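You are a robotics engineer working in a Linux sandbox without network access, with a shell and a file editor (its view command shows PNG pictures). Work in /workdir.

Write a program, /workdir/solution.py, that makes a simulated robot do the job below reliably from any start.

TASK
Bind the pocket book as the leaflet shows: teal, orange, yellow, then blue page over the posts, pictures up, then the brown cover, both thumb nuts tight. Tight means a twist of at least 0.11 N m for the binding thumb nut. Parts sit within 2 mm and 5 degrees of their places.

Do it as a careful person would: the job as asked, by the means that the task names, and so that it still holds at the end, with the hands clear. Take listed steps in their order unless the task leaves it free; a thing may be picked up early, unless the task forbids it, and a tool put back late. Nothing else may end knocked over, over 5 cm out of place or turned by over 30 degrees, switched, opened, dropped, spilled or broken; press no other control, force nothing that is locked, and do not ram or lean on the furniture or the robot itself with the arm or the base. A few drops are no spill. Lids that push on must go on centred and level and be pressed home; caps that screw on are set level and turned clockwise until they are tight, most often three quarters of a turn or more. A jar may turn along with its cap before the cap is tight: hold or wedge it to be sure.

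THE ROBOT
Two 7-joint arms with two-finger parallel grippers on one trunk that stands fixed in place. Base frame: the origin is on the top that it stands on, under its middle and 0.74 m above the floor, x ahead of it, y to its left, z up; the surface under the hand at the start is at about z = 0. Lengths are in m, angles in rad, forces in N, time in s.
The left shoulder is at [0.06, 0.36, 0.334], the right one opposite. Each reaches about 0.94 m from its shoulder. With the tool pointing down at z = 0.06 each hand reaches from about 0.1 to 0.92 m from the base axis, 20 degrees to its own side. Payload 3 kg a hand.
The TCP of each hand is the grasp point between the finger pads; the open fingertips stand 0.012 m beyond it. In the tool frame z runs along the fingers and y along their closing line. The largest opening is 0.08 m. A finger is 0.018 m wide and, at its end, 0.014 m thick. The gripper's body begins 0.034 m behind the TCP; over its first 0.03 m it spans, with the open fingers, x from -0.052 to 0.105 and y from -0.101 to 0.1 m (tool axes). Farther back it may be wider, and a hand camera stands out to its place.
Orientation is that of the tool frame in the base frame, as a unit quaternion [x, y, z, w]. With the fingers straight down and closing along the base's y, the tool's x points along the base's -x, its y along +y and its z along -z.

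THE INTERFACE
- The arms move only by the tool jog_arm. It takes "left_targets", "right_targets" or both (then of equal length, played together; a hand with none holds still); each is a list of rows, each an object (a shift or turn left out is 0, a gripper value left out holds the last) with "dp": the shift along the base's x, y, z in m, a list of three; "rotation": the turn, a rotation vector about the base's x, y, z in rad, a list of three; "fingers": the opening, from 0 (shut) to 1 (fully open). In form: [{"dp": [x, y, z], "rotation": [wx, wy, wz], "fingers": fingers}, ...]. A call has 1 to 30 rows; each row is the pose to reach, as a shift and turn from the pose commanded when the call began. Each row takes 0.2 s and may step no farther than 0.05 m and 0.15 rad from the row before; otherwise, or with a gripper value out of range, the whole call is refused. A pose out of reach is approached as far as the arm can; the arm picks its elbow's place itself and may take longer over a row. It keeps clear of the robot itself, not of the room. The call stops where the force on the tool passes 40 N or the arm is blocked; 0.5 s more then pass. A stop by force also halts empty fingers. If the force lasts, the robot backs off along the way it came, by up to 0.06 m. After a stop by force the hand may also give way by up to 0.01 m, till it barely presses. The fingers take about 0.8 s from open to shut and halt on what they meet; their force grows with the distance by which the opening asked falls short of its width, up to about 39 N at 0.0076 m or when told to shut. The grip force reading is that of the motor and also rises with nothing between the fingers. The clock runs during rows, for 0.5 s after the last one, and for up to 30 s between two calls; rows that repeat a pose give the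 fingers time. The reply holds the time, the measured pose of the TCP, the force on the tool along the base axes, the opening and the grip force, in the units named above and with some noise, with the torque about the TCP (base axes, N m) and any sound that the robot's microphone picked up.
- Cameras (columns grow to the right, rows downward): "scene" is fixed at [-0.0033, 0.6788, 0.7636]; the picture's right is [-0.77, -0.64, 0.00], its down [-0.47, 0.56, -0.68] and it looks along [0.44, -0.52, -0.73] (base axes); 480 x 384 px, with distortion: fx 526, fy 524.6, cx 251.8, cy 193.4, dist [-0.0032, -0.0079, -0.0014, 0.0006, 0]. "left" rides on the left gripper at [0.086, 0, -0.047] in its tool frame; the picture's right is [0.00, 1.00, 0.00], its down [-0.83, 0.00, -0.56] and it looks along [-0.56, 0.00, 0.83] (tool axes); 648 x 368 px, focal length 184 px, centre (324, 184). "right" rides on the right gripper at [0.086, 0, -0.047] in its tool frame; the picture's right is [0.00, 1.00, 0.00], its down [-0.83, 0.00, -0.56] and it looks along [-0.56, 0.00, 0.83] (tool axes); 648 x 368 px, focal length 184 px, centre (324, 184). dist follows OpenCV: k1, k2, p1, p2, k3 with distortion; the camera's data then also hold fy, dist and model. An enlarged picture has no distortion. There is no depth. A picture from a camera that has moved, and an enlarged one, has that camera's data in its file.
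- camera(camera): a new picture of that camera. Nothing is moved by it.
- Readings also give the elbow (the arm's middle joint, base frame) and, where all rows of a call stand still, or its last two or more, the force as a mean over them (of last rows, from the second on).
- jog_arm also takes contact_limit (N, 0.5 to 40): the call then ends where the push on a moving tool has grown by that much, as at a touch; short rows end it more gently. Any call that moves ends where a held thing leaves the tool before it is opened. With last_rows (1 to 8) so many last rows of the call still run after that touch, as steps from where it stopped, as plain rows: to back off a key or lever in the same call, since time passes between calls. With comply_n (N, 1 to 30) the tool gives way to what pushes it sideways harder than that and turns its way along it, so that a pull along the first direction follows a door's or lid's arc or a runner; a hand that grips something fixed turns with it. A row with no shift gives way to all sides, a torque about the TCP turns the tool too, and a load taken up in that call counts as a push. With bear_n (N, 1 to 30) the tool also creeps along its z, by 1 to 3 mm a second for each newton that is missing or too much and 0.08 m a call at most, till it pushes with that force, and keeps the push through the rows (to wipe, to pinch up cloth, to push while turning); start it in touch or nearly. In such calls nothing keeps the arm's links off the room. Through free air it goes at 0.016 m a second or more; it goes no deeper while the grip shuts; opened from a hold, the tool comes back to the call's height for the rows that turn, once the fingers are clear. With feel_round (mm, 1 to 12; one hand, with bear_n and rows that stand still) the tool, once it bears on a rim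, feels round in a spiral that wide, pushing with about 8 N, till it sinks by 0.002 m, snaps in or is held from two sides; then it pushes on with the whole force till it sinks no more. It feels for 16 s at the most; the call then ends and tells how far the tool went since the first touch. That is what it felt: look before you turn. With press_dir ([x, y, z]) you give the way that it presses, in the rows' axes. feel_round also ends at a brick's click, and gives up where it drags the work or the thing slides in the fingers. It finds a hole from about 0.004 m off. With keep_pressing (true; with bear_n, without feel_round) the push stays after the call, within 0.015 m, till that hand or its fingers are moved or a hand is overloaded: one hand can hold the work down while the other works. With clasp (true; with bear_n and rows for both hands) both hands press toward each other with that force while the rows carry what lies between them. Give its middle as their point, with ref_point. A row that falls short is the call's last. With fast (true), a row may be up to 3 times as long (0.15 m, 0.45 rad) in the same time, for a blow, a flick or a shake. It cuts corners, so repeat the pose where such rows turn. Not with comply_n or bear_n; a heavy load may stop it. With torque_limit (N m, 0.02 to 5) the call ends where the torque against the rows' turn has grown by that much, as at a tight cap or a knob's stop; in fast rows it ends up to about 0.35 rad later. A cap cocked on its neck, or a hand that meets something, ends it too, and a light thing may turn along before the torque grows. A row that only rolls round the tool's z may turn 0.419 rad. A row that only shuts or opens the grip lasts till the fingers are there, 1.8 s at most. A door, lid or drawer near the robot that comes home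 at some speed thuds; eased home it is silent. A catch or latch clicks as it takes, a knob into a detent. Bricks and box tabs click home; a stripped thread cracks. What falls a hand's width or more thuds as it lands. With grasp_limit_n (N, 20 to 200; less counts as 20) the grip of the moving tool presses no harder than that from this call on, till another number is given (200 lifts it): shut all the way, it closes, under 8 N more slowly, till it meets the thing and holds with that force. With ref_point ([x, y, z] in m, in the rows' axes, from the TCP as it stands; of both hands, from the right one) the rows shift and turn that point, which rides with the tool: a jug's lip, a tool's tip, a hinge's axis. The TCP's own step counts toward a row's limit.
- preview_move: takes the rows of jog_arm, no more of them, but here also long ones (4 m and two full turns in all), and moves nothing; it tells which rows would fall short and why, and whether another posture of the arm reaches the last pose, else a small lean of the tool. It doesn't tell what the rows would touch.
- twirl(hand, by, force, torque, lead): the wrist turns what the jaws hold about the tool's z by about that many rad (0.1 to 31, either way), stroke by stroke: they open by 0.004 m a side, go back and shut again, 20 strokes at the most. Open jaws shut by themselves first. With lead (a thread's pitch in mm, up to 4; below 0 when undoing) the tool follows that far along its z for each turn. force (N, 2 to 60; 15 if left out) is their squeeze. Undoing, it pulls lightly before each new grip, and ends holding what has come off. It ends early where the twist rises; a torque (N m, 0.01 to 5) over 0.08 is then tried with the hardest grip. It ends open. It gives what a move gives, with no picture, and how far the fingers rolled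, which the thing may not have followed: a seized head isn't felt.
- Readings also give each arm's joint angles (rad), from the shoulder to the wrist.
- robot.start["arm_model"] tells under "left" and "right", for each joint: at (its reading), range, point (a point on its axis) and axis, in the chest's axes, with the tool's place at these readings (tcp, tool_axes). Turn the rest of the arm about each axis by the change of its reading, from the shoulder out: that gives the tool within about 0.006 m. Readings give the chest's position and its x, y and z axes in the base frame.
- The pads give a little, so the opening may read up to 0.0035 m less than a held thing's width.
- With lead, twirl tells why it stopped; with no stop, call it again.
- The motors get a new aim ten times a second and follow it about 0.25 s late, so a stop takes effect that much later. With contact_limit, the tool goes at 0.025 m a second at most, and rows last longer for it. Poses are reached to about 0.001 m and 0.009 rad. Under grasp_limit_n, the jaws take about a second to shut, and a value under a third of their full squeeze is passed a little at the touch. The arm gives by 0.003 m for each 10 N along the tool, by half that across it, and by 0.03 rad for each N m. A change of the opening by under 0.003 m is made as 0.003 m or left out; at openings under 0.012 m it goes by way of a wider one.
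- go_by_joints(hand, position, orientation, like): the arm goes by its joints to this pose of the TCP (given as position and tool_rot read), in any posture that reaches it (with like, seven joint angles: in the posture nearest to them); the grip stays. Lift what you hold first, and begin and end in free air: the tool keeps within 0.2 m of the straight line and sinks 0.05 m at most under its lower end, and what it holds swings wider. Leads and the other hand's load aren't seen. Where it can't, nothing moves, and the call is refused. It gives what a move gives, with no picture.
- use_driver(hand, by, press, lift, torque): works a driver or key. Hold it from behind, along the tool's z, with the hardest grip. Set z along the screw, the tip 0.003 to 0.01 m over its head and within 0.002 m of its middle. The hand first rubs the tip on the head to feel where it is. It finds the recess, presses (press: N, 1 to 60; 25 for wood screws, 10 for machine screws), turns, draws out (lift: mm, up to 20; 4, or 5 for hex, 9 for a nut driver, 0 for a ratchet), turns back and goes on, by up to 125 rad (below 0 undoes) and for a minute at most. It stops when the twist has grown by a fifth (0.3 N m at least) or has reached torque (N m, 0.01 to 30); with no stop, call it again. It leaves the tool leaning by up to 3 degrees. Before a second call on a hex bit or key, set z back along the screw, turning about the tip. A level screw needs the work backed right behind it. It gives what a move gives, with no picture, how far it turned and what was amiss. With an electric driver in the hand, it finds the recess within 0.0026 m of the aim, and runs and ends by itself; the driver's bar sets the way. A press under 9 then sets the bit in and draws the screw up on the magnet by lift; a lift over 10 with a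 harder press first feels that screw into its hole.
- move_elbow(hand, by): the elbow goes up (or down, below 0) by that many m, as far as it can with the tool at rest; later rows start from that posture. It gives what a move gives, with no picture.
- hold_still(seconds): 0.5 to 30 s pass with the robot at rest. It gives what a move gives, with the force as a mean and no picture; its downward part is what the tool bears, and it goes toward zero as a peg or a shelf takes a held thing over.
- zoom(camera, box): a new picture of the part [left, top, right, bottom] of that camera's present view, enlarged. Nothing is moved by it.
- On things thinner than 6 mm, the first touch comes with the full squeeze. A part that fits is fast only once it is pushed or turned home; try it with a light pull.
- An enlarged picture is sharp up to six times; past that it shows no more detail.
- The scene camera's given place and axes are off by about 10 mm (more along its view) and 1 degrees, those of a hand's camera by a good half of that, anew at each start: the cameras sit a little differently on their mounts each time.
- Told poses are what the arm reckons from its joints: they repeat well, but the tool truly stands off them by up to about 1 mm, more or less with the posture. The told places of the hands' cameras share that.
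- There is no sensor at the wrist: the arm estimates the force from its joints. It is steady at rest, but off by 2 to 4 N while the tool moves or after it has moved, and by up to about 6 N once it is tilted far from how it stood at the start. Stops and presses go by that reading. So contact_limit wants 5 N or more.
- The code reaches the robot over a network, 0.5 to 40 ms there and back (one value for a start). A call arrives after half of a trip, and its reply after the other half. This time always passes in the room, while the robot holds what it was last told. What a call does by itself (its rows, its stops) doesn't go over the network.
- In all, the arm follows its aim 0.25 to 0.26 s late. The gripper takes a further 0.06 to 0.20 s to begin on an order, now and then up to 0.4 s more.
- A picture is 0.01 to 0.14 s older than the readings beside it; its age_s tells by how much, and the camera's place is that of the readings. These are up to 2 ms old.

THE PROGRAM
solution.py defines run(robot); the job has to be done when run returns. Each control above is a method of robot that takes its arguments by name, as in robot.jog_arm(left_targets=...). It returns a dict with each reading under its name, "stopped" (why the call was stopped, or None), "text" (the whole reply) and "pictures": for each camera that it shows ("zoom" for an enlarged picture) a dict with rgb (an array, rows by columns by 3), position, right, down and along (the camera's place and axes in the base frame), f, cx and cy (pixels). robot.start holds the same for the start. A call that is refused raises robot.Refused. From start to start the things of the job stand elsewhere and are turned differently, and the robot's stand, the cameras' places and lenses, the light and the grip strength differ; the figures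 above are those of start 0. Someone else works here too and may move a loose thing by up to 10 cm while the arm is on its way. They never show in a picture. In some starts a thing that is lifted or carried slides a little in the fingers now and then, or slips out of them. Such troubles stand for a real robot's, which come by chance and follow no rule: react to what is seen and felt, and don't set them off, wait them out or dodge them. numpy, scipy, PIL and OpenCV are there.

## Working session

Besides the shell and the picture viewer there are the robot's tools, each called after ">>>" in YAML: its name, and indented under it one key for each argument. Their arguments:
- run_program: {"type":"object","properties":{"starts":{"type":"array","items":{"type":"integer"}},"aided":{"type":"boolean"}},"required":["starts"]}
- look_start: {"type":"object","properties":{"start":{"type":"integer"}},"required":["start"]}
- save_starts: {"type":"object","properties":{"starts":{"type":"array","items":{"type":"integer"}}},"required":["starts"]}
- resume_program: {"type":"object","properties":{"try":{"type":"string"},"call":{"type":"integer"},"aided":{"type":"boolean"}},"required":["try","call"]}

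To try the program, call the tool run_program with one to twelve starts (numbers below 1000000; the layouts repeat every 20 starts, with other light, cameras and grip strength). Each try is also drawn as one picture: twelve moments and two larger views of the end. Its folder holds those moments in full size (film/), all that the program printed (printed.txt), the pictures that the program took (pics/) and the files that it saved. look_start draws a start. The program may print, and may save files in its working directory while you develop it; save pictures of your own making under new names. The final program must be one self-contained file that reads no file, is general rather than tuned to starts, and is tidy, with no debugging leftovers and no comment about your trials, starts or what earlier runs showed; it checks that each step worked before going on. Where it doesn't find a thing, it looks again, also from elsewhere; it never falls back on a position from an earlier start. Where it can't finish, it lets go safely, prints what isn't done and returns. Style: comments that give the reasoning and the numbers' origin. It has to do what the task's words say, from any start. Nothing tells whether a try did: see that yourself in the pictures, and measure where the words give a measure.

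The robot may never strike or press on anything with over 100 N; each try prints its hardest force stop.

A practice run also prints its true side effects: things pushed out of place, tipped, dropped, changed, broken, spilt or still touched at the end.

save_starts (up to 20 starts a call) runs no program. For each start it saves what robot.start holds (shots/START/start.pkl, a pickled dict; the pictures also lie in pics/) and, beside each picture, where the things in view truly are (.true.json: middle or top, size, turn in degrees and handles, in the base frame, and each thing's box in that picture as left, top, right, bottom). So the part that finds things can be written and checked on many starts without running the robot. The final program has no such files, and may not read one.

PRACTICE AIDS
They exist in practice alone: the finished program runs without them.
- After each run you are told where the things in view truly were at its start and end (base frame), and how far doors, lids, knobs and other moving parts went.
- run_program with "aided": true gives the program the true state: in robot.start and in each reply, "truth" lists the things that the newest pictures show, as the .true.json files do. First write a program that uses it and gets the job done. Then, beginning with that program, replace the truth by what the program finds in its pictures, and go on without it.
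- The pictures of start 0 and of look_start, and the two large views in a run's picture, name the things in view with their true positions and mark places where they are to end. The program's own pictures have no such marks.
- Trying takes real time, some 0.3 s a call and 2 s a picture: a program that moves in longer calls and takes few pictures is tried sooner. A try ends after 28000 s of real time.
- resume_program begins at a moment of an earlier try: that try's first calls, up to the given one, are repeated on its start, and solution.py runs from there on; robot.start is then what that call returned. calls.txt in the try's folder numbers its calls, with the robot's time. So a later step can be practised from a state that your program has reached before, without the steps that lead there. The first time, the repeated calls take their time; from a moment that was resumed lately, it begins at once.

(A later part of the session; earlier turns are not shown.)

```bash
cd /workdir; cat src/a_parts.py src/b_sight.py
```

```text
from collections import namedtuple
from itertools import islice, product

import cv2
import numpy as np
from scipy import ndimage
from scipy.spatial.transform import Rotation

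MM = 0.001
UP = np.array([0.0, 0.0, 1.0])


# ---------------------------------------------------------------- poses

def pose(shift=(0, 0, 0), turn=(0, 0, 0)):
    """A 4 x 4 pose from a shift and a rotation vector."""
    result = np.eye(4)
    result[:3, :3] = Rotation.from_rotvec(turn).as_matrix()
    result[:3, 3] = shift
    return result


def inverse(frame):
    return np.linalg.inv(frame)


def carry(frame, points):
    """Points given in a frame, in the axes that the frame itself is given in."""
    return np.asarray(points, float) @ frame[:3, :3].T + frame[:3, 3]


def turn_of(frame):
    return Rotation.from_matrix(frame[:3, :3]).as_rotvec()


def yaw_of(frame):
    return np.arctan2(frame[1, 0] - frame[0, 1], frame[0, 0] + frame[1, 1])


def lean_of(frame):
    """The angle between a frame's z and the vertical."""
    return np.arccos(np.clip(frame[2, 2], -1, 1))


def wrap(angle):
    return (angle + np.pi) % (2 * np.pi) - np.pi


def unit(vectors):
    vectors = np.asarray(vectors, float)
    return vectors / np.maximum(np.linalg.norm(vectors, axis=-1, keepdims=True), 1e-12)


def raised(frame, height):
    return pose(height * UP) @ frame


def level(point, yaw=0.0):
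    return pose(point, (0, 0, yaw))


def tool(point, yaw=0.0, tilt=0.0):
    """A tool pose: fingers down and closing along y, then the wrist leaned
    toward +x by tilt, then the whole turned about the vertical by yaw."""
    return level(point, yaw) @ pose(turn=(0, tilt, 0)) @ pose(turn=(0, np.pi, 0))


# ---------------------------------------------------------------- shapes

class Block:
    """An upright prism with rounded corners, given in mm. With the largest
    corner radius it is a cylinder."""

    def __init__(self, middle, size, heights, radius=0.0, drawn=True):
        self.middle = np.array([*middle, sum(heights) / 2]) * MM
        self.half = np.array([*size, heights[1] - heights[0]]) * MM / 2
        self.radius = radius * MM
        self.round = 2 * radius >= max(size)
        self.drawn = drawn

    def gap(self, points):
        """The distance of points from the block, below 0 inside it."""
        out = np.abs(points - self.middle) - self.half
        corner = out[..., :2] + self.radius
        side = (np.linalg.norm(np.maximum(corner, 0), axis=-1)
                + np.minimum(corner.max(-1), 0) - self.radius)
        both = np.stack([side, out[..., 2]], -1)
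        return np.linalg.norm(np.maximum(both, 0), axis=-1) + np.minimum(both.max(-1), 0)

    def hides(self, points, eye):
        """Which points lie behind the block as seen from the eye."""
        skin = 0.1 * MM   # so that a block doesn't hide its own outline
        way = eye - points
        way[np.abs(way) < 1e-9] = 1e-9
        ends = np.stack([(self.middle + s * (self.half - skin) - points) / way for s in (-1, 1)])
        enter, leave = np.maximum(ends.min(0).max(1), 0), np.minimum(ends.max(0).min(1), 1)
        hidden = enter < leave
        if self.radius and hidden.any():
            along = np.linspace(enter[hidden], leave[hidden], 7)[..., None]
            hidden[hidden] = (self.gap(points[hidden] + along * way[hidden]) < -skin / 2).any(0)
        return hidden

    def rim(self):
        """Points round the block's side, from its middle, and their outward normals."""
        points, normals = [], []
        core = self.half[:2] - self.radius
        step = max(2 * MM, self.half.max() / 50)
        arc = (np.arange(10 if self.radius > 8 * MM else 4) + 0.5)
        for quarter, signs in enumerate([(1, 1), (-1, 1), (-1, -1), (1, -1)]):
            if self.radius > MM:
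                angles = (quarter + arc / len(arc)) * np.pi / 2
                normals += list(np.stack([np.cos(angles), np.sin(angles)], 1))
                points += list(core * signs + self.radius * np.array(normals[-len(arc):]))
            axis, sign = quarter % 2, signs[0]
            count = int(2 * core[1 - axis] / step)
            for share in (np.arange(count) + 0.5) / max(count, 1):
                normals.append(np.eye(2)[axis] * sign)
                points.append(self.half[:2] * normals[-1]
                              + np.eye(2)[1 - axis] * core[1 - axis] * (2 * share - 1))
        return np.pad(points, ((0, 0), (0, 1))), np.pad(normals, ((0, 0), (0, 1)))


def cylinder(middle, diameter, heights, drawn=True):
    return Block(middle, (diameter, diameter), heights, diameter / 2, drawn)


class Thing:
    """A rigid thing made of blocks, and where it is believed to be. Marks are
    flat outlines on its faces, such as the rims of holes."""

    def __init__(self, name, blocks, marks=()):
        self.name, self.blocks, self.pose = name, blocks, None
        points, tangents, drawn = [], [], []
        for block in [*blocks, *marks]:
            rim, normals = block.rim()
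            if block in blocks:
                # Where one block adjoins another (a page and its tab) there is no edge.
                beyond = block.middle + rim + 0.3 * MM * normals
                free = np.all([b.gap(beyond) > 0 for b in blocks], 0)
                rim, normals = rim[free], normals[free]
            for height in {block.half[2], -block.half[2]}:
                points.append(block.middle + rim + height * UP)
                tangents.append(np.cross(UP, normals))
                drawn += [block.drawn] * len(rim)
        self.hull = np.concatenate(points)
        self.rims, self.tangents = self.hull[drawn], np.concatenate(tangents)[drawn]

    @property
    def place(self):
        return self.pose[:3, 3]

    @property
    def points(self):
        return carry(self.pose, self.hull)

    def at(self, frame):
        """A copy of the thing at another pose."""
        twin = Thing.__new__(Thing)
        twin.__dict__.update(self.__dict__, pose=frame.copy())
        return twin

    def gap(self, points):
        local = carry(inverse(self.pose), points)
        return np.min([block.gap(local) for block in self.blocks], 0)

    def distance(self, other):
        """How near two things come to each other; below 0 where they overlap."""
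        mine, theirs = self.points, other.points
        apart = max((mine.min(0) - theirs.max(0)).max(), (theirs.min(0) - mine.max(0)).max())
        return apart if apart > 0.04 else min(self.gap(theirs).min(), other.gap(mine).min())

    def hides(self, points, eye):
        back = inverse(self.pose)
        points, eye = carry(back, points), carry(back, eye)
        return np.any([block.hides(points, eye) for block in self.blocks], 0)

    def edges(self, eye):
        """Points on the thing's edges and their directions: the rims of its
        blocks, and the two lines along which a cylinder's side turns out of sight."""
        points, tangents = [self.rims], [self.tangents]
        eye = carry(inverse(self.pose), eye)
        for block in self.blocks:
            away = (eye - block.middle)[:2]
            if block.round and block.drawn and np.linalg.norm(away) > 1.2 * block.radius:
                spread = np.arccos(block.radius / np.linalg.norm(away))
                heights = np.arange(MM / 2 - block.half[2], block.half[2], MM)[:, None]
                for angle in np.arctan2(away[1], away[0]) + np.array([-spread, spread]):
                    foot = block.radius * np.array([np.cos(angle), np.sin(angle), 0])
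                    points.append(block.middle + foot + heights * UP)
                    tangents.append(np.tile(UP, (len(heights), 1)))
        return (carry(self.pose, np.concatenate(points)),
                np.concatenate(tangents) @ self.pose[:3, :3].T)


# ---------------------------------------------------------------- the kit
# Sizes in mm, measured in enlarged pictures of the parts. A flat part's origin
# is the middle of its underside, x runs along it and +y toward its holes.

SHEET = (120, 52)
POSTS = [(-38, 16), (38, 16)]
TABS = {"teal": -42, "orange": -14, "yellow": 14, "blue": 42}
ORDER = ["teal", "orange", "yellow", "blue", "brown"]
THICKNESS = {"back": 4, "teal": 3, "orange": 3, "yellow": 3, "blue": 3, "brown": 4}
POST_TOP = 27.5
NUT_WIDTH, NUT_HEIGHT = 22, 14
BOARD_TOP, MAT_TOP, RAIL_TOP = 9, 19, 17
BOARD, MAT, LEAFLET_WIDTH = (200, 620), (150, 84), 420


def sheet_shape(name, floor=0):
    """The blocks and marks of a page or cover whose underside is at a height."""
    heights = (floor, floor + THICKNESS[name])
    blocks = [Block((0, 0), SHEET, heights, 4)]
    marks = [cylinder(post, 5.8, (z, z)) for post in POSTS for z in heights if name != "back"]
    if name in TABS:
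        blocks.append(Block((TABS[name], -26), (24, 16), heights, 3))
    if name == "brown":
        # Both sides of the gold line that frames its picture.
        marks += [Block((0, -7.6), (108 + line, 29.3 + line), heights[1:] * 2, 2.5) for line in (-0.9, 0.9)]
    return blocks, marks


def make_sheet(name):
    return Thing(name, *sheet_shape(name))


def post_blocks(floor):
    """The posts above a height; each ends in a chamfer."""
    return [cylinder(post, *size) for post in POSTS
            for size in [(4.8, (floor, POST_TOP - 1.5)), (3.5, (POST_TOP - 1.5, POST_TOP))]]


def make_book(count):
    """The back cover with its posts and so many layers on it."""
    blocks, floor = [], 0
    for name in ["back", *ORDER[:count]]:
        layer, marks = sheet_shape(name, floor)
        blocks, floor = layer + blocks, floor + THICKNESS[name]
    return Thing("book", blocks + post_blocks(floor), marks)


def stack_height(count):
    return sum(THICKNESS[name] for name in ["back", *ORDER[:count]])


def make_nut():
    """The origin is the middle of the collar's underside."""
    return Thing("nut", [cylinder((0, 0), NUT_WIDTH, (4, NUT_HEIGHT)), cylinder((0, 0), 12, (0, 4))],
                 [cylinder((0, 0), 6, (NUT_HEIGHT, NUT_HEIGHT)), cylinder((0, 0), 8, (0, 0))])


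def make_board():
    """The board with its mat, the rails that the pages wait on and two pegs."""
    rails = [Block((x, y), (5, 30), (BOARD_TOP, RAIL_TOP), drawn=False)
             for x in (-22, 22) for y in (-186, -102, 102, 186, 270)]
    pegs = [cylinder((x, -265), 4, (BOARD_TOP, 14), drawn=False) for x in (-35, 35)]
    return Thing("board", [Block((0, 0), MAT, (BOARD_TOP, MAT_TOP - 1)),
                           Block((0, 0), BOARD, (0, BOARD_TOP), drawn=False)] + rails + pegs)


def make_leaflet(width):
    """The origin is the middle of its foot; x runs up its face, which leans back by 30 degrees."""
    return Thing("leaflet", [Block((155, 0), (310, width), (-100, 0))])


def make_fingers(opening):
    """The two fingers in the tool frame, at an opening in m."""
    half = opening / MM / 2
    return Thing("fingers", [Block((0, side * (half + thick / 2)), (wide, thick), reach)
                             for side in (-1, 1)
                             for wide, thick, reach in [(18, 14, (-4, 12)), (22, 25, (-34, -4))]])


def make_palm():
    """The rest of the hand in the tool frame: body, the box on its back,
    camera and boom, the flange with its knob, and the wrist."""
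    return Thing("palm", [Block((0, 0), (60, 204), (-100, -34), 15),
                          Block((-26, 0), (52, 34), (-95, -40)),
                          Block((91, 0), (28, 28), (-68, -38)),
                          Block((55, 0), (60, 20), (-95, -60)),
                          cylinder((0, 0), 100, (-160, -100)),
                          Block((-36, 0), (72, 144), (-160, -100), 27),
                          cylinder((0, 0), 150, (-280, -160))])


# ---------------------------------------------------------------- pictures

class View:
    """A picture of a hand's camera. Its place is the told one, corrected by
    what that hand has learned about its camera's mount."""

    def __init__(self, picture, hand, hiders=()):
        self.rgb = np.asarray(picture["rgb"], np.float32)
        self.f = float(picture["f"])
        self.centre = np.array([picture["cx"], picture["cy"]], float) - 0.5
        self.told = np.eye(4)
        self.told[:3, :3] = Rotation.from_matrix(
            np.array([picture["right"], picture["down"], picture["along"]]).T).as_matrix()
        self.told[:3, 3] = picture["position"]
        self.hand, self.hiders = hand, hiders

    @property
    def frame(self):
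        return self.told @ self.hand.correction

    def project(self, points):
        """The pixels of points, and their depths."""
        local = carry(inverse(self.frame), points)
        depth = np.maximum(local[..., 2], 1e-3)
        return self.centre + self.f * local[..., :2] / depth[..., None], depth

    def shows(self, pixels, margin=2):
        limit = np.array(self.rgb.shape[1::-1]) - 1 - margin
        return ((pixels >= margin) & (pixels <= limit)).all(-1)

    def colours(self, pixels):
        """The colours at a two-dimensional array of pixels."""
        return cv2.remap(self.rgb, pixels.astype(np.float32), None, cv2.INTER_LINEAR,
                         borderMode=cv2.BORDER_REPLICATE)

    def outline(self, thing, others):
        """The visible points of a thing's edges: places, pixels, depths and
        the edges' normals in the picture."""
        eye = self.frame[:3, 3]
        points, tangents = thing.edges(eye)
        pixels, depth = self.project(points)
        along = self.project(points + MM * tangents)[0] - pixels
        # An edge that runs toward the camera is too short in the picture to tell anything.
        keep = self.shows(pixels) & (np.linalg.norm(along, axis=1) > 0.25 * MM * self.f / depth)
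        for hider in [thing, *self.hiders, *others]:
            if keep.any():
                keep[keep] = ~hider.hides(points[keep], eye)
        return points[keep], pixels[keep], depth[keep], unit(along[keep]) @ [[0, 1], [-1, 0]]

    def find_edges(self, pixels, normals, spread):
        """Look across each expected edge for steps in colour. Gives how far off
        they lie (a mean that favours strong steps within about spread pixels)
        and a weight from 0 to 1 for having found one."""
        blur = max(1.0, 0.12 * spread.mean())
        reach = int(2.5 * spread.mean() + 3 * blur + 2)
        offsets = np.arange(-reach, reach + 1)
        line = pixels[:, None] + offsets[:, None] * normals[:, None]
        aside = 1.5 * blur * (normals @ [[0, 1], [-1, 0]])[:, None]
        profile = sum(self.colours(line + k * aside) for k in (-1, 0, 1)) / 3
        slope = ndimage.gaussian_filter1d(profile, blur, axis=1, order=1) * 2.5 * max(blur, 1.3)
        # A shadow changes brightness but hardly hue, so a change of hue counts more.
        smooth = ndimage.gaussian_filter1d(profile, blur, axis=1)
        tone = unit(smooth + 10)
        plain = (slope ** 2).sum(2)
        hue = plain - (slope * tone).sum(2) ** 2
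        step = np.sqrt(np.maximum(plain + 6 * hue, 0))
        before, here, after = step[:, :-2], step[:, 1:-1], step[:, 2:]
        peak = (here > before) & (here >= after)
        where = offsets[1:-1] + peak * (after - before) / np.maximum(4 * here - 2 * before - 2 * after, 1e-9)
        here = here / (smooth[:, 1:-1].mean(2) + 40)
        # Wood grain and camera noise give steps of up to about 0.15.
        strength = peak * here ** 3 / (here ** 3 + 0.25 ** 3) * np.sqrt(here / (here.max(1, keepdims=True) + 1e-9))
        votes = strength * np.exp(-0.5 * (where / spread[:, None]) ** 2)
        total = votes.sum(1)
        return (votes * where).sum(1) / (total + 1e-9), np.minimum(total, 1)


def support(thing, views, others=(), tolerance=0.5 * MM):
    """The share of a thing's visible edges that the pictures bear out."""
    weights = [np.zeros(10)]   # a glimpse of a few points is no proof
    for view in views:
        _, pixels, depth, normals = view.outline(thing, others)
        if len(pixels):
            weights.append(view.find_edges(pixels, normals, np.maximum(tolerance * view.f / depth, 0.8))[1])
    return np.concatenate(weights).mean()


def fit(things, slacks, views, reach, others=(), calibrate=False):
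    """Move things till their edges lie on the edges in the pictures.

    A thing's slack says how far it may be from its present pose (m and rad,
    in its own axes); reach is how far off the edges are looked for at first.
    With calibrate, the mount of the camera that took the views is fitted too."""
    hand = views[0].hand
    priors = [thing.pose.copy() for thing in things]
    stiffness = np.concatenate(slacks) ** -2.0
    if calibrate:
        # The task gives a hand camera's error as a good half of 10 mm and 1 degree.
        stiffness = np.concatenate([stiffness, np.repeat([6 * MM, 0.012], 3) ** -2.0])
    for spread in [reach, *np.geomspace(reach, 0.3 * MM, 9), 0.3 * MM]:
        strays = [inverse(prior) @ thing.pose for prior, thing in zip(priors, things)]
        strays += [hand.correction] * calibrate
        normal = np.diag(stiffness)
        pull = -stiffness * np.concatenate([[*s[:3, 3], *turn_of(s)] for s in strays])
        for view in views:
            frame = view.frame
            for k, thing in enumerate(things):
                hiders = [*others, *(t for t in things if t is not thing)]
                points, pixels, depth, normals = view.outline(thing, hiders)
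                if not len(points):
                    continue
                window = np.maximum(spread * view.f / depth, 1.0)
                offset, weight = view.find_edges(pixels, normals, window)
                # How far an edge moves in the picture for a move of its point, in camera axes.
                slant = (normals * (pixels - view.centre)).sum(1) / view.f
                gain = np.column_stack([normals, -slant]) * (view.f / depth)[:, None]
                own = gain @ frame[:3, :3].T @ thing.pose[:3, :3]
                rows = np.zeros((len(points), len(stiffness)))
                rows[:, 6 * k:6 * k + 6] = np.hstack([own, np.cross(carry(inverse(thing.pose), points), own)])
                if calibrate:
                    rows[:, -6:] = -np.hstack([gain, np.cross(carry(inverse(frame), points), gain)])
                weighted = rows * (weight / window ** 2)[:, None]
                normal += weighted.T @ rows
                pull += weighted.T @ offset
        steps = np.linalg.solve(normal, pull).reshape(-1, 6)
        for thing, step in zip(things, steps):
            thing.pose = thing.pose @ pose(step[:3], step[3:])
        if calibrate:
            hand.correction = hand.correction @ pose(steps[-1, :3], steps[-1, 3:])
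```

```bash
cd /workdir; cat src/c_search.py src/d_hand.py
```

```text
# ---------------------------------------------------------------- searching

# Hues as log(red / green) and log(blue / green), less those of the table's
# wood in the same camera. That takes out the light and the camera's cast.
# Yellow has a second entry for where it is so bright that it washes out.
HUES = [("table", 0, 0), ("plywood", -0.09, 0.03), ("back", -0.12, 0.12), ("board", -0.18, 0.29),
        ("teal", -0.45, 0.28), ("orange", 0.23, -0.30), ("yellow", -0.15, -0.28), ("yellow", -0.25, -0.07),
        ("blue", -0.48, 0.68), ("brown", 0.04, 0.18), ("nut", 0.04, -0.55)]


def tones(rgb):
    """Brightness and the two hue values, all logarithmic."""
    logs = np.log(rgb + 8)
    return np.stack([logs.mean(-1), logs[..., 0] - logs[..., 1], logs[..., 2] - logs[..., 1]], -1)


def likeness(hues, name):
    """From 0 to 1: how much more the hues look like this thing's than like any other's."""
    odds = [np.exp(-((hues - hue) ** 2).sum(-1) / (2 * 0.1 ** 2)) + 1e-30 for _, *hue in HUES]
    return sum(odd for odd, entry in zip(odds, HUES) if entry[0] == name) / sum(odds)


class Chart:
    """What some views show of a plane, drawn to scale: its hues, brightness and edges."""

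    def __init__(self, views, plane, size, cell=2 * MM):
        self.plane, self.cell = plane, cell
        x, y = np.meshgrid(*[np.arange(-side / 2, side / 2, cell) for side in size], indexing="ij")
        points = carry(plane, np.stack([x, y, 0 * x], -1))
        self.points = points
        self.hues = np.zeros((*x.shape, 2), np.float32)
        self.light = np.zeros(x.shape, np.float32)
        self.edges = np.zeros(x.shape, np.complex64)
        best = np.zeros(x.shape)
        for view in views:
            eye = view.frame[:3, 3]
            pixels, depth = view.project(points)
            seen = view.shows(pixels)
            if not seen.any():
                continue
            for hider in view.hiders:
                seen[seen] = ~hider.hides(points[seen], eye)
            soft = cv2.GaussianBlur(view.rgb, (0, 0), max(0.5, 0.35 * cell * view.f / np.median(depth)))
            tone = tones(cv2.remap(soft, pixels.astype(np.float32), None, cv2.INTER_LINEAR,
                                   borderMode=cv2.BORDER_REPLICATE))
            # Squaring doubles the slope's angle, so that an edge's two sides count alike.
            slope = np.gradient(tone * (1, 2.5, 2.5), axis=0) + 1j * np.gradient(tone * (1, 2.5, 2.5), axis=1)
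            doubled = (slope ** 2).sum(-1)
            # Each cell is taken from the view that sees it best.
            detail = ndimage.binary_erosion(seen) * view.f / np.linalg.norm(points - eye, axis=-1) ** 2
            better = detail > best
            best[better] = detail[better]
            self.hues[better] = (tone[..., 1:] - view.hand.wood)[better]
            self.light[better] = (tone[..., 0] - np.median(tone[..., 0][seen]))[better]
            self.edges[better] = (doubled / (np.abs(doubled) + 0.1 ** 2))[better]

    def search(self, name, shape, count):
        """The best places for a block's outline filled with the named hue: a list
        of scores (0 to 2) and poses in the plane. Half turns aren't told apart."""
        like = likeness(self.hues, name).astype(np.float32)
        radius = int(np.hypot(*shape.half[:2]) / self.cell) + 4
        steps = np.arange(-radius, radius + 1) * self.cell
        grid = np.stack([*np.meshgrid(steps, steps, indexing="ij"), np.zeros((len(steps),) * 2)], -1)
        pillar = Block((0, 0), 2 * shape.half[:2] / MM, (-500, 500), shape.radius / MM)
        yaws = [0.0] if shape.round else np.radians(np.arange(-90, 90, 5))

        def match(field, kernel):
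            return cv2.filter2D(np.ascontiguousarray(field), -1, kernel.astype(np.float32),
                                borderType=cv2.BORDER_CONSTANT)

        scores = []
        for yaw in yaws:
            gap = pillar.gap(carry(level((0, 0, 0), -yaw), grid)) / self.cell
            band = np.exp(-0.5 * (gap / 0.8) ** 2)
            slope = np.gradient(gap, axis=0) + 1j * np.gradient(gap, axis=1)
            rim = band / band.sum() * slope ** 2
            inside, around = gap < -0.5, (gap > 1) & (gap < 3.5)
            scores.append(match(self.edges.real, rim.real) + match(self.edges.imag, rim.imag)
                          + match(like, inside / inside.sum() - 0.5 * around / around.sum()))
        score, which = np.max(scores, 0), np.argmax(scores, 0)
        found = []
        for _ in range(count):
            i, j = np.unravel_index(score.argmax(), score.shape)
            found.append((score[i, j], pose(self.points[i, j], turn_of(self.plane)) @ level((0, 0, 0), yaws[which[i, j]])))
            near = int(15 * MM / self.cell)
            score[max(i - near, 0):i + near + 1, max(j - near, 0):j + near + 1] = -1
        return found


# How far a fit may move a thing from its guess: x, y, z in m, then the turns in rad.
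FLAT = np.array([0.01, 0.01, 0.001, 0.005, 0.005, 0.1])
LOOSE = np.array([0.01, 0.01, 0.01, 0.3, 0.3, 0.2])


def best_fit(thing, guesses, slack, views, reach, others, enough=1.0):
    """Fit a thing from each guess in turn, or till one's support is enough.
    Leaves it at the best result and gives that one's support."""
    best = -1
    for guess in guesses:
        twin = thing.at(guess)
        # A guess at the wrong height is right in one view only, so that one comes first.
        for some in [views[:1], views][:len(views)]:
            fit([twin], [slack], some, reach, others)
        score = support(twin, views, others)
        if score > best:
            best, thing.pose = score, twin.pose
        if best >= enough:
            break
    return best


def along_sight(frame, view, height):
    """A pose slid along the camera's line of sight to a height."""
    sight = view.frame[:3, 3] - frame[:3, 3]
    return pose(sight * (height - frame[2, 3]) / sight[2]) @ frame


def sheet_guesses(top, thickness, leaning=False):
    """Ways for a flat part to lie with the middle of its top face at a pose."""
    leans = [(0, 0, 0)] + leaning * [(0.3, 0, 0), (-0.3, 0, 0), (0, 0.2, 0), (0, -0.2, 0),
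                                     (0.65, 0, 0), (-0.65, 0, 0), (np.pi, 0, 0)]
    half = pose((0, 0, -thickness * MM / 2))
    return [top @ half @ level((0, 0, 0), yaw) @ pose(turn=lean) @ half for yaw in (0, np.pi) for lean in leans]


def nut_guesses(middle):
    """Ways for a nut to lie round a point: upright, leaning, on its side or upside down."""
    return [level(middle, 2 * np.pi * k / count) @ pose(turn=(0, lean, 0)) @ pose((0, 0, -8 * MM))
            for lean, count in [(0, 1), (np.pi / 4, 8), (np.pi / 2, 8), (np.pi, 1)] for k in range(count)]


def find_leaflet(chart):
    """The leaflet is a large white patch, and white has the hue of the board's grey mat.
    Of the lines that touch the patch from the robot's side, its foot is the one nearest its middle."""
    white = ndimage.binary_opening(likeness(chart.hues, "board") > 0.5, iterations=2)
    labels, count = ndimage.label(white)
    large = [k for k in range(1, count + 1) if (labels == k).sum() * chart.cell ** 2 > 0.06 ** 2]
    if not large:
        return None
    points = chart.points[np.isin(labels, large)]
    spans = {yaw: carry(level((0, 0, 0), -yaw), points) for yaw in np.radians(np.arange(-25, 26))}
    yaw = min(spans, key=lambda yaw: spans[yaw][:, 0].mean() - spans[yaw][:, 0].min())
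    front = spans[yaw][:, 0].min()
    foot = spans[yaw][spans[yaw][:, 0] < front + 0.03, 1]
    # The fingers may hide either end, so what isn't seen of its width is added on both sides.
    width = LEAFLET_WIDTH + abs(LEAFLET_WIDTH - np.ptp(foot) / MM)
    return make_leaflet(width).at(level((0, 0, 0), yaw)
                                  @ pose((front, (foot.min() + foot.max()) / 2, 0), (0, -np.pi / 3, 0)))


# ---------------------------------------------------------------- the hands

# How far each joint is to stay from its stops, in rad.
EASY = (0.2, 0.2, 0.2, 0.06, 2.0, 0.55, 0.4)
STRAINED = (0.2, 0.2, 2.1, 0.06, 1.5, 0.2, 0.4)


class Setback(Exception):
    """A step didn't work; the hand withdraws, looks again and tries anew."""


class Cramped(Setback):
    """The fingers find no room at a thing."""


class Hand:
    """One arm with its gripper and camera."""

    FULL_OPENING = 0.08

    def __init__(self, robot, side):
        self.robot, self.side = robot, side
        self.sense = 1 if side == "right" else -1   # the left arm's joints are mirrored
        self.load, self.grip = None, None   # the thing in the grip, and its pose in the tool frame
        self.source = None                  # the tool's pose when it took that thing
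        self.shut = False
        self.read(robot.start)
        self.aim, self.landings = self.pose.copy(), 0
        self.lens = View(robot.start["pictures"][side], self)
        self.mount = inverse(self.pose) @ self.lens.told
        self.correction = np.eye(4)
        self.wood = None
        self.surveys = 0
        self.palm = make_palm().at(np.eye(4))
        self.model = {key: np.array(value, float) for key, value in robot.start["arm_model"][side].items()}
        self.chest = np.array(robot.start["chest position"])
        self.shoulder = self.chest + self.model["point"][0]

    def read(self, reply):
        side = self.side
        self.pose = pose(reply[f"{side}_position"], Rotation.from_quat(reply[f"{side}_tool_rot"]).as_rotvec())
        self.opening = reply[f"{side}_gripper_width"]
        self.fingers = make_fingers(self.opening).at(np.eye(4))
        self.force = np.array(reply.get(f"{side}_mean force", reply[f"{side}_contact_force"]))
        self.angles, self.elbow = np.array(reply[f"{side}_joint angles"]), np.array(reply[f"{side}_elbow"])
        self.stopped = reply.get("stopped")
        if self.load:
            self.load.pose = self.pose @ self.grip

    def bearing(self, point):
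        """The direction from the shoulder to a point."""
        return np.arctan2(*(point - self.shoulder)[1::-1])

    def heading(self, frame):
        """A tool pose's yaw, counted so that the wrist needn't pass its stop
        between any two. The middle of its range lies 0.8 rad off the bearing."""
        middle = self.bearing(frame[:3, 3]) + 0.8 * self.sense
        return middle + wrap(yaw_of(frame @ tool((0, 0, 0))) - middle)

    def posture(self, angles, goal, elbow_up):
        """The joint angles nearest to some that bring the tool to a pose, and the
        elbow's place; None if there are none. With elbow_up, joint 3 is kept at 0."""
        model, straight = self.model, 0.3 * elbow_up * np.eye(7)[2]
        for _ in range(25):
            frame, points, axes = pose(self.chest), [], []
            for point, axis, angle in zip(model["point"], unit(model["axis"]), angles - model["at"]):
                points.append(carry(frame, point))
                axes.append(frame[:3, :3] @ axis)
                joint = pose(point, angle * axis)
                joint[:3, 3] -= joint[:3, :3] @ point
                frame = frame @ joint
            tip = carry(frame, model["tcp"])
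            turn = turn_of(goal[:3, :3] @ model["tool_axes"] @ frame[:3, :3].T)
            error = np.array([*(goal[:3, 3] - tip), *(0.3 * turn), -straight @ angles])
            if np.abs(error).max() < MM:
                return angles, points[3]
            slopes = np.vstack([np.cross(axes, tip - np.array(points)).T, 0.3 * np.transpose(axes), straight])
            step = slopes.T @ np.linalg.solve(slopes @ slopes.T + 1e-4 * np.eye(7), error)
            angles = angles + step / max(1, 2 * np.abs(step).max())
        return None, None

    def reaches(self, goal, strained=False):
        """Whether the arm gets to a pose with its elbow up and its joints well inside
        their ranges. Strained, it may also straighten its wrist and swing its elbow a little."""
        bearing, (low, high) = self.bearing(goal[:3, 3]), self.model["range"].T
        guess = np.array([self.sense * bearing, 0.3, 0, 2.4, 0, 0.8, self.sense * (bearing - self.heading(goal))])
        angles, _ = self.posture(guess, goal, True)
        if angles is not None and (np.minimum(angles - low, high - angles) > EASY).all():
            return True
        angles, _ = self.posture(guess, goal, False) if strained else (None, None)
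        return angles is not None and (np.minimum(angles - low, high - angles) > STRAINED).all()

    def elbow_path(self, rows):
        """Where the elbow will pass on some rows, given that the robot moves its joints as little as it can."""
        angles, path = self.angles, [self.elbow]
        for row in rows:
            angles, elbow = self.posture(angles, row, False)
            if angles is None:
                break
            path.append(elbow)

    def way(self, start, goal, step):
        """The rows from one pose to another."""
        shift, yaw = goal[:3, 3] - start[:3, 3], self.heading(goal) - self.heading(start)
        count = int(np.ceil(abs(yaw) / 0.41))
        upright = np.linalg.norm(start[:3, 2] + UP) + np.linalg.norm(goal[:3, 2] + UP) < 0.03
        if upright and abs(yaw) > 0.15 and np.linalg.norm(shift) < count * MM:
            # A roll about the tool's own z may go at 0.419 rad a row, other turns at 0.15.
            turns = [start @ level((0, 0, 0), -yaw * k / count) for k in range(1, count + 1)]
        else:
            rest = turn_of(inverse(start) @ level((0, 0, 0), -yaw) @ goal)
            angle = np.linalg.norm(rest + yaw * start[2, :3])
            angle = max(angle, np.linalg.norm(rest + yaw * goal[2, :3]))
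            count = int(np.ceil(max(np.linalg.norm(shift) / step, angle / 0.135, 1)))
            turns = [level((0, 0, 0), yaw * k / count) @ start @ pose(turn=rest * k / count)
                     for k in range(1, count + 1)]
        for k, row in enumerate(turns, 1):
            row[:3, 3] = start[:3, 3] + shift * k / count
        return turns

    def rows(self, goals, step=0.04):
        """The rows through some poses. The arm lags and would cut corners, so each pose comes twice."""
        rows = [self.aim]
        for goal in goals:
            rows += self.way(rows[-1], goal, step)
            rows.append(rows[-1])
        return rows[1:]

    def targets(self, rows):
        """Rows as the robot takes them. Past half a turn, a rotation vector must go on growing."""
        turn, targets = np.zeros(3), []
        for row in rows:
            short = turn_of(row @ inverse(self.aim))
            turn = min(short, short - 2 * np.pi * unit(short), key=lambda way: np.linalg.norm(way - turn))
            targets.append({"dp": (row[:3, 3] - self.aim[:3, 3]).tolist(), "rotation": turn.tolist()})
        return targets

    def can_pass(self, *goals):
        """Whether the robot expects to get through some poses; it keeps wide of its own arms."""
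        rows = self.rows(goals)
        rows = rows[::-1 - len(rows) // 31][::-1]   # a call has 30 rows at most
        reply = self.robot.preview_move(**{f"{self.side}_targets": self.targets(rows)})
        return "fall short" not in reply["text"]

    def move(self, *goals, step=0.04, opening=None, pressing=False, **limits):
        """Go through poses in straight lines. False if the robot stopped or fell short.

        Rows count from the pose last commanded, which the robot doesn't tell and
        changes at a stop. So that pose is learned again from where the next moves
        land, unless they are pressing and so land short on purpose."""
        rows = self.rows(goals, step)
        for first in range(0, len(rows), 30):
            targets = self.targets(rows[first:first + 30])
            if opening is not None:
                targets[0]["fingers"], self.shut = opening / self.FULL_OPENING, False
            reply = self.robot.jog_arm(**{f"{self.side}_targets": targets}, **limits)
            self.read(reply)
            self.aim = rows[first:first + 30][-1]
            miss = inverse(self.aim) @ self.pose
            if not self.stopped and "out of reach" in reply["text"] and (
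                    np.linalg.norm(miss[:3, 3]) > 2 * MM or np.linalg.norm(turn_of(miss)) > 0.02):
                self.stopped = "its goal is out of reach"
            dev_move(self, self.aim, reply)  #DEV
            if self.stopped:
                self.aim, self.landings = self.pose.copy(), 0
                return False
        if not pressing:
            self.landings = min(self.landings + 1, 6) if np.linalg.norm(miss[:3, 3]) < 3 * MM else 1
            self.aim = self.aim @ pose(miss[:3, 3] / self.landings, turn_of(miss) / self.landings)
        return True

    def go(self, *goals, **options):
        """A move through free air, which has to arrive."""
        if not self.move(*goals, **options):
            raise Setback(f"the {self.side} hand was stopped: {self.stopped}")
        if np.linalg.norm((self.pose - goals[-1])[:3, 3]) > 10 * MM:
            raise Setback(f"the {self.side} hand fell short of its goal")

    def feel(self, *goals, step=5 * MM, **options):
        """A slow move that ends at a touch; True if there was none. The force
        reading is off by up to 4 N in motion, so a touch is 7 N."""
        return self.move(*goals, step=step, contact_limit=7, **options)

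    def set_fingers(self, opening, squeeze=200):
        row = {"fingers": opening / self.FULL_OPENING}
        self.read(self.robot.jog_arm(**{f"{self.side}_targets": [row]}, grasp_limit_n=squeeze))
        self.shut = opening == 0

    def grasp(self, width, squeeze):
        """Shut on a thing of known width. The pads give, so the opening may read 3.5 mm less."""
        self.set_fingers(0, squeeze)
        if not -3.5 * MM < self.opening - width < 1.5 * MM:
            raise Setback(f"the {self.side} hand's grip reads {self.opening:.4f} m instead of {width:.4f} m")

    def raise_elbow(self, drift):
        """Moving as little as it can, the arm lets its elbow drift sideways, which shows
        in joint 3. Puts the elbow up again if that is more than drift; True if it did."""
        if abs(self.angles[2]) < drift:
            return False
        dev_note("   swivel", self.side, self.angles, self.elbow)  #DEV
        self.read(self.robot.move_elbow(hand=self.side, by=0.3))
        dev_note("   raised", self.angles, self.elbow, p6(inverse(self.aim) @ self.pose))  #DEV
        return True

    def camera_to(self, point, distance, yaw, tilt):
        """The tool pose that has a point in the middle of the camera's picture."""
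        camera = tool((0, 0, 0), yaw, tilt) @ self.mount @ self.correction
        return tool(point - carry(camera, (0, 0, distance)), yaw, tilt)

    def picture(self, box):
        size = self.lens.rgb.shape[1::-1]
        box = [int(np.clip(value, 0, limit)) for value, limit in zip(box, size * 2)]
        reply = self.robot.zoom(camera=self.side, box=box)
        body = Thing("body", self.palm.blocks[:1])
        view = View(reply["pictures"]["zoom"], self, [self.fingers.at(self.pose), body.at(self.pose)])
        dev_view(self, view, reply)  #DEV
        return view

    def look(self, *things, margin=8 * MM):
        """An enlarged picture of where some things are believed to be."""
        self.lens.told = self.pose @ self.mount
        pixels, depth = self.lens.project(np.concatenate([thing.points for thing in things]))
        border = (margin * self.lens.f / depth)[:, None]
        size = np.array(self.lens.rgb.shape[1::-1])
        # Past six times an enlargement shows no more, so no box is smaller than a sixth.
        low = np.clip((pixels - border).min(0), 0, size * 5 / 6)
        high = np.clip((pixels + border).max(0), size / 6, size)
        middle, half = (low + high) / 2, np.maximum((high - low) / 2, size / 12)
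        return self.picture([*(middle - half), *(middle + half)])
```

```bash
cd /workdir; cat src/e_bench.py
```

```text
# ---------------------------------------------------------------- the bench

# A thing counts as seen where this share of its edges is borne out. Right fits
# reach 0.6 to 0.9; outlines laid anywhere else stay under about 0.4.
SEEN = 0.5

# Where the cameras survey the bench from, in turn, and where an idle hand waits:
# all above the leaflet's top, and the waiting places beyond the other hand's work.
STATIONS = {"left": [(0.42, 0.10), (0.37, 0.20), (0.38, 0.02)],
            "right": [(0.38, -0.12), (0.36, 0.02), (0.40, -0.25)]}
STATION_HEIGHT = 0.41
RESTS = {"left": tool((0.36, 0.50, 0.33), 0, 0.6), "right": tool((0.50, -0.30, 0.40))}
# The bench stands in a corner, whose walls lie this far behind and to the right of the board's middle.
CORNER = np.array([0.40, -0.75])
# Leaned by this much, a hand's camera looks straight down.
CAMERA_DOWN = 0.6
# A nut that seems to lean by less stands upright: it can rest no nearer to upright than 0.3 rad.
UPRIGHT = 0.15


class Bench:
    """What is known of the things on the bench, and the ways to look at them
    and to move among them."""

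    def __init__(self, robot):
        self.left, self.right = Hand(robot, "left"), Hand(robot, "right")
        self.board, self.leaflet = make_board(), None
        self.bound, self.book = 0, make_book(0)   # how many layers are on the posts, and the whole stack
        self.posts = None                         # the posts' own pose: the layers have play on them
        self.home = None                          # the book's place on the mat
        self.sheets = {name: make_sheet(name) for name in ORDER}   # those still to be bound
        self.nuts, self.on_post = [], {}          # the nuts that lie about, and those on the posts

    def things(self, *but):
        every = [self.board, self.book, *self.sheets.values(), *self.nuts, *self.on_post.values()]
        return [thing for thing in every if thing.pose is not None and thing not in but]

    def ground(self, point, *but):
        """The height of the highest surface under a point."""
        heights = np.arange(0.06, 0, -MM / 2)
        line = np.column_stack([np.tile(point[:2], (len(heights), 1)), heights])
        return max(heights[thing.gap(line) <= 0].max(initial=0) for thing in self.things(*but))

    # ------------------------------------------------------------ moving

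    def is_clear(self, hand, goal, opening, but=(), finger_room=MM):
        """Whether a hand at a pose keeps off the table, the things and the other hand."""
        fingers, palm = make_fingers(opening).at(goal), hand.palm.at(goal)
        return (all(part.points[:, 2].min() > room and all(part.distance(t) > room for t in self.things(*but))
                    for part, room in [(fingers, finger_room), (palm, 3 * MM)])
                and self.is_roomy(hand, goal))

    def is_roomy(self, hand, goal):
        """Whether it keeps well off the large obstacles, whose shapes are only roughly known."""
        other = self.right if hand is self.left else self.left
        large = [other.palm.at(other.pose), other.fingers.at(other.pose), self.leaflet]
        parts = [hand.palm.at(goal), hand.fingers.at(goal)]
        if self.home is not None:
            back, side = self.home[:2, 3] + CORNER
            # A ball of twine lies along the side wall.
            if any(part.points[:, 0].max() > back - 0.02 or part.points[:, 1].min() < side + 0.08 for part in parts):
                return False
        return all(part.distance(thing) > 15 * MM for part in parts for thing in large if thing)

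    def spares_elbow(self, hand, rows):
        """Whether the elbow, some 0.09 m thick on each side, stays off the side wall.
        Till the board is found, the wall may be as near as the robot's stand allows."""
        limit = -0.40 if self.home is None else self.home[1, 3] + CORNER[1] + 0.13
        path = hand.elbow_path(rows)[:, 1]
        if path.min() < min(limit, path[0] - 5 * MM): dev_note("   elbow would reach", round(path.min(), 3))  #DEV
        return path.min() > min(limit, path[0] - 5 * MM)

    def route(self, hand, goal):
        """The poses to pass on the way to a goal, high enough to clear the book's
        posts and nuts; None if there is no way."""
        parts = [hand.fingers, hand.palm]
        parts += [hand.load.at(hand.grip)] if hand.load else []
        ceiling = max([thing.points[:, 2].max() for thing in self.things(hand.load)], default=0) + 7 * MM

        def over(frame):
            lowest = min(carry(frame, part.points)[:, 2].min() for part in parts)
            return raised(frame, max(0, ceiling - lowest))

        start, end = over(hand.aim), over(goal)
        middle = (start + end)[:3, 3] / 2
        # Where the straight way passes too near the leaflet, the hand does its turning
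        # nearer the robot or higher up; too near the shoulder, it does so farther out.
        detours = [[]] + [[pose(middle + shift - frame[:3, 3]) @ frame for frame in (start, end)]
                          for shift in [(-0.05, 0, 0), (-0.1, 0, 0.05), (-0.05, 0, 0.2),
                                        (0.07, 0.03, 0), (0.14, 0.05, 0.1)]]
        for detour in detours:
            stops = [start, *detour, end]
            rows = [row for a, b in zip(stops, stops[1:]) for row in hand.way(a, b, 0.04)]
            if all(self.is_roomy(hand, row) for row in rows[:-1]):
                sag = max(over(row)[2, 3] - row[2, 3] for row in rows)
                stops = [raised(stop, sag) for stop in stops]
                stops = [stop for stop in stops if not any(np.allclose(stop, p) for p in (hand.aim, goal))]
                if self.spares_elbow(hand, hand.rows([*stops, goal])) and hand.can_pass(*stops, goal):
                    return [*stops, goal]
        return None

    def visit(self, hand, goals, **options):
        """Go to the first of some poses that there is a way to. False if there is none."""
        for goal in islice(goals, 12):
            if np.linalg.norm((goal - hand.aim)[:3, 3]) > 0.15:
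                hand.raise_elbow(0.6)
            stops = self.route(hand, goal) or hand.raise_elbow(0.2) and self.route(hand, goal)
            if stops:
                hand.go(*stops, **options)
                return True
            dev_note("   no way to", hand.side, p6(goal))  #DEV
        return False

    def travel(self, hand, goal, **options):
        if not self.visit(hand, [goal], **options):
            raise Setback(f"there is no clear way for the {hand.side} hand")

    def rest(self, hand):
        if np.abs(hand.aim - RESTS[hand.side]).max() > 0.02:
            self.travel(hand, RESTS[hand.side])
            hand.raise_elbow(0.3)

    def viewpoints(self, hand, point, distance, tilts, cost):
        """Poses from which a hand's camera can look at a point, in the order of a cost."""
        poses = [hand.camera_to(point, distance, yaw, tilt)
                 for yaw in np.radians(np.arange(0, 360, 30)) for tilt in tilts]
        return (goal for goal in sorted(poses, key=cost)
                if hand.reaches(goal) and self.is_clear(hand, goal, hand.FULL_OPENING, finger_room=12 * MM))

    def look_round(self, hand, thing, distance, count, margin):
        """Close views of a thing from directions at least 25 degrees apart."""
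        views = []
        while len(views) < count:
            goals = (goal for back in (0, 0.05, 0.1)
                     for goal in self.viewpoints(hand, thing.place, distance + back, (0, 0.3, CAMERA_DOWN),
                                                 lambda goal: len(hand.way(hand.aim, goal, 1)))
                     if all((goal @ hand.mount)[:3, 2] @ view.told[:3, 2] < 0.9 for view in views))
            if not self.visit(hand, goals, opening=hand.FULL_OPENING):
                break
            views.append(hand.look(thing, margin=margin))
        if not views:
            raise Setback(f"the {hand.side} hand can't get a close look at the {thing.name}")
        return views

    # ------------------------------------------------------------ finding

    def overview(self, hand):
        """The bench from above: two enlarged halves and the whole picture."""
        x, y = STATIONS[hand.side][hand.surveys % len(STATIONS[hand.side])]
        hand.surveys += 1
        self.travel(hand, hand.camera_to((x, y, 0), STATION_HEIGHT, 0, CAMERA_DOWN), opening=hand.FULL_OPENING)
        size = hand.lens.rgb.shape[1::-1] * 2
        views = [hand.picture(np.multiply(box, size))
                 for box in [(0.02, 0.12, 0.6, 0.7), (0.4, 0.12, 0.98, 0.7), (0, 0, 1, 1)]]
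        if hand.wood is None:
            # Most of such a picture is the bare table.
            hand.wood = np.median([np.median(tones(view.rgb)[..., 1:], (0, 1)) for view in views[:2]], 0)
        return views

    def spot(self, thing, chart, views):
        """Find the board, the book or a sheet in an overview, lying about flat."""
        name = ["back", *ORDER][self.bound] if thing is self.book else thing.name
        shape = thing.blocks[0]
        places = chart.search(name, shape, 2)
        dev_note("spot", thing.name, [round(float(p[0]), 2) for p in places])  #DEV
        thing.pose = None
        if places[0][0] < 0.5:
            return False
        nearest = [min(views[:2], key=lambda view: abs(view.project(places[0][1][:3, 3])[0] - view.rgb.shape[1] / 2)[0])]
        top = shape.middle[2] + shape.half[2]
        rest = {self.board: 0, self.book: MAT_TOP * MM}.get(thing, RAIL_TOP * MM)
        guesses = [guess for score, place in places if score > places[0][0] - 0.1
                   for guess in sheet_guesses(along_sight(place, nearest[0], rest + top), top / MM)]
        best_fit(thing, guesses, FLAT, nearest, 4 * MM, [])
        return True

    def spot_nuts(self, views):
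        """Note the loose nuts that an overview shows. Gives all places worth a close
        look, the likeliest first; what is printed on the pages and the leaflet can look much like brass."""
        chart = Chart(views, level((0.35, -0.05, 15 * MM)), (0.7, 1.1), 1.5 * MM)
        self.nuts, found = [], []
        for score, place in chart.search("nut", make_nut().blocks[0], 80):
            point = place[:3, 3]
            sight = [point[None], views[0].frame[:3, 3]]
            if score < 0.4 or any(nut.hides(*sight)[0] for nut in self.on_post.values()):
                continue
            printed = any(thing.hides(*sight)[0] or thing.gap(point) < 12 * MM for thing in self.things(self.board))
            printed = printed or bool(self.leaflet and self.leaflet.hides(*sight)[0])
            floor = self.ground(along_sight(place, views[0], self.ground(point))[:3, 3])
            nut = make_nut().at(raised(along_sight(place, views[0], floor + 11 * MM), -11 * MM))
            found.append((score - printed, nut))
        found.sort(key=lambda entry: -entry[0])
        self.nuts = [nut for score, nut in found[:len(POSTS) - len(self.on_post)] if score > 0.6]
        dev_note("nuts", [(round(float(s), 2), np.round(n.place, 3).tolist()) for s, n in found[:4]])  #DEV
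        return [nut for _, nut in found[:4]]

    def survey(self):
        """Find the board, the book, the leaflet and all loose things, and
        calibrate the left camera on the way."""
        hand = self.left
        views = self.overview(hand)
        chart = Chart(views, level((0.35, 0.1, 21 * MM)), (0.6, 1.2))
        if not (self.spot(self.board, chart, views) and self.spot(self.book, chart, views)):
            raise Setback("the back cover on its mat isn't to be seen")
        self.leaflet = find_leaflet(Chart(views[2:], level(self.board.place + (0.26, 0, 0)), (0.3, 1.0), 4 * MM))
        self.calibrate(hand, views[:2])
        # The rails lie unevenly, and the back cover is laid out the same way round as they are.
        if self.board.pose[:3, 0] @ self.book.pose[:3, 0] < 0:
            self.board.pose = self.board.pose @ level((0, 0, 0), np.pi)
        chart = Chart(views, level((0.35, 0.1, 21 * MM)), (0.6, 1.2))
        for sheet in self.sheets.values():
            self.spot(sheet, chart, views)
        self.spot_nuts(views)

    def calibrate(self, hand, far_views=(), also=()):
        """Learn how a hand's camera really sits: only with the right mount do the
        mat and the book come out at one place from all sides. Four views are taken
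        as differently turned and leaned as the arm allows, and one from each pose in also."""
        middle = hand.bearing(self.book.place) + 0.3 * hand.sense

        def views_like(yaw, tilt):
            return self.viewpoints(hand, self.book.place, 0.17, (0.3, 0.5, 0.7), lambda goal: (
                abs(hand.heading(goal) - middle - yaw) + abs(np.pi - lean_of(goal) - tilt)))

        choices = [views_like(*wanted) for wanted in [(-1.1, 0.3), (-0.4, 0.7), (0.4, 0.3), (1.1, 0.7)]]
        views = [hand.look(self.book, margin=30 * MM) for goals in choices + [[goal] for goal in also]
                 if self.visit(hand, goals, opening=hand.FULL_OPENING)]
        if len(views) < 3:
            raise Setback(f"the {hand.side} hand can't get enough close looks at the book")
        things, slacks = [self.board, self.book], [FLAT, FLAT]
        heights = [thing.place[2] for thing in things] if hand is self.right else [0, MAT_TOP * MM]
        for reach in (12 * MM, 5 * MM, 2 * MM):
            for thing, height in zip(things, heights):
                thing.pose = level((*thing.place[:2], height), yaw_of(thing.pose))
            fit(things, slacks, views + list(far_views) * (reach < 3 * MM), reach, calibrate=True)
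            if reach < 10 * MM:
                # From afar it is hard to tell on which side the posts are.
                best_fit(self.book, [self.book.pose @ level((0, 0, 0), yaw) for yaw in (0, np.pi)],
                         FLAT, views, MM, [])
        scores = [support(self.book, [view]) for view in views]
        dev_note("calibrated", hand.side, p6(hand.correction), np.round(scores, 2), self.book, self.board)  #DEV
        if min(scores) < SEEN:
            hand.correction = np.eye(4)
            raise Setback(f"the {hand.side} camera's views of the book don't agree")
        self.track_posts(views)
        # The book's place is the middle of the mat. The two arms measure a little differently.
        self.home = level((*self.board.place[:2], self.book.place[2]), yaw_of(self.board.pose))
        if abs(self.home[2, 3] - MAT_TOP * MM) > 3 * MM:
            self.home[2, 3] = MAT_TOP * MM

    def track(self, thing, views, slack, reach):
        """Refit a thing that should be about where it was. False, and no change, if it isn't."""
        twin, others = thing.at(thing.pose), self.things(thing, self.board)
        fit([twin], [slack], views, reach, others)
        score = support(twin, views, others)
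        dev_note("track", round(score, 2), "moved", p6(inverse(thing.pose) @ twin.pose), twin)  #DEV
        if score >= SEEN:
            thing.pose = twin.pose
        return score >= SEEN

    def track_posts(self, views):
        posts = Thing("posts", post_blocks(stack_height(self.bound))).at(self.book.pose)
        fit([posts], [np.array([0.3 * MM, 0.3 * MM, 0.1 * MM, 1e-3, 1e-3, 0.005])], views, 0.6 * MM,
            self.things(self.book, self.board))
        self.posts = level(posts.place, yaw_of(posts.pose))
        dev_note("posts", p6(inverse(self.book.pose) @ self.posts), p6(self.posts))  #DEV

    def shift_book(self, frame):
        """Note that the book, with the nuts on it, is at a new pose."""
        change = frame @ inverse(self.book.pose)
        self.book.pose, self.posts = frame, change @ self.posts
        for nut in self.on_post.values():
            nut.pose = change @ nut.pose

    def track_book(self, views, reach=2 * MM):
        """One view hardly tells a thing's height, so a book on the mat starts from the mat's."""
        twin = self.book.at(level(self.book.place, yaw_of(self.book.pose)))
        if abs(twin.place[2] - self.home[2, 3]) < 3 * MM:
            twin.place[2] = self.home[2, 3]
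        others = self.things(self.book, self.board)
        fit([twin], [FLAT], views, reach, others)
        score = support(twin, views, others)
        dev_note("book", round(score, 2), "moved", p6(inverse(self.book.pose) @ twin.pose), twin)  #DEV
        if score >= SEEN:
            self.shift_book(twin.pose)
        return score >= SEEN

    def find_book(self, hand):
        """Measure the book from close by; if it isn't where it was, look for it from above."""
        views = self.look_round(hand, self.book, 0.16, 2, 15 * MM)
        if not self.track_book(views, 5 * MM):
            before, far = self.book.pose, self.overview(hand)
            found = self.spot(self.book, Chart(far, level((0.35, 0.1, 30 * MM)), (0.6, 1.2)), far)
            guess, self.book.pose = self.book.pose, before
            if not found:
                raise Setback("the book isn't to be seen")
            self.shift_book(guess)
            views = self.look_round(hand, self.book, 0.16, 2, 15 * MM)
            twin = self.book.at(guess)
            guesses = [raised(guess, drop * MM) @ level((0, 0, 0), yaw) for drop in (0, -10, -19) for yaw in (0, np.pi)]
            if best_fit(twin, guesses, LOOSE, views, 6 * MM, self.things(self.book, self.board)) < SEEN:
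                raise Setback("the book can't be made out")
            self.shift_book(twin.pose)
        self.track_posts(views)

    def find_sheet(self, sheet):
        """Look for a sheet that has dropped or been moved, and check on the others."""
        hand = self.left
        views = self.overview(hand)
        chart = Chart(views, level((0.35, 0.1, 21 * MM)), (0.6, 1.2))
        if not self.spot(sheet, chart, views):
            raise Setback(f"the {sheet.name} sheet isn't to be seen")
        for other in self.sheets.values():
            # One that it has fallen on is partly hidden, and is taken to be where it was.
            if other is not sheet and (other.pose is None or other.distance(sheet) > 5 * MM
                                       and support(other, views[:2], [sheet], MM) < SEEN):
                self.spot(other, chart, views)
        self.spot_nuts(views)
        views = self.look_round(hand, sheet, 0.18, 2, 25 * MM)
        chart = Chart(views[:1], level(sheet.place + THICKNESS[sheet.name] * MM * UP), (0.22, 0.22))
        guesses = [guess for _, place in chart.search(sheet.name, sheet.blocks[0], 2)
                   for guess in sheet_guesses(place, THICKNESS[sheet.name], leaning=True)]
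        score = best_fit(sheet, guesses, LOOSE, views, 6 * MM, [])
        dev_note("found", round(score, 2), sheet)  #DEV
        if score < SEEN:
            raise Setback(f"the {sheet.name} sheet can't be made out")
        for other in self.sheets.values():
            if other is not sheet and other.pose is not None:
                self.track(other, views, FLAT, 2 * MM)

    def find_nut(self, hint=None):
        """A loose nut, measured from close by. A hint says where one was last seen."""
        hand = self.right
        for nut in [hint] if hint else self.spot_nuts(self.overview(hand)):
            views = self.look_round(hand, nut, 0.14, 2, 22 * MM)
            chart = Chart(views[:1], level(nut.place + 9 * MM * UP), (0.08, 0.08), MM)
            middle = chart.search("nut", nut.blocks[0], 1)[0][1][:3, 3]
            twin = nut.at(nut.pose)
            score = best_fit(twin, nut_guesses(middle), np.array([0.008, 0.008, 0.008, 0.4, 0.4, 0.01]),
                             views, 3 * MM, [], enough=0.76)
            dev_note("found", round(score, 2), twin)  #DEV
            if score > 0.6 and all(np.linalg.norm(twin.place - n.place) > 15 * MM for n in self.on_post.values()):
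                floor = self.ground(twin.place, *self.nuts)
                if lean_of(twin.pose) < UPRIGHT and abs(twin.place[2] - floor) < 2.5 * MM:
                    twin.pose = level((*twin.place[:2], floor))
                self.nuts = [twin] + [n for n in self.nuts if n is not nut and np.linalg.norm(n.place - twin.place) > 0.02]
                return twin
        raise Setback("no loose nut is to be seen")
```

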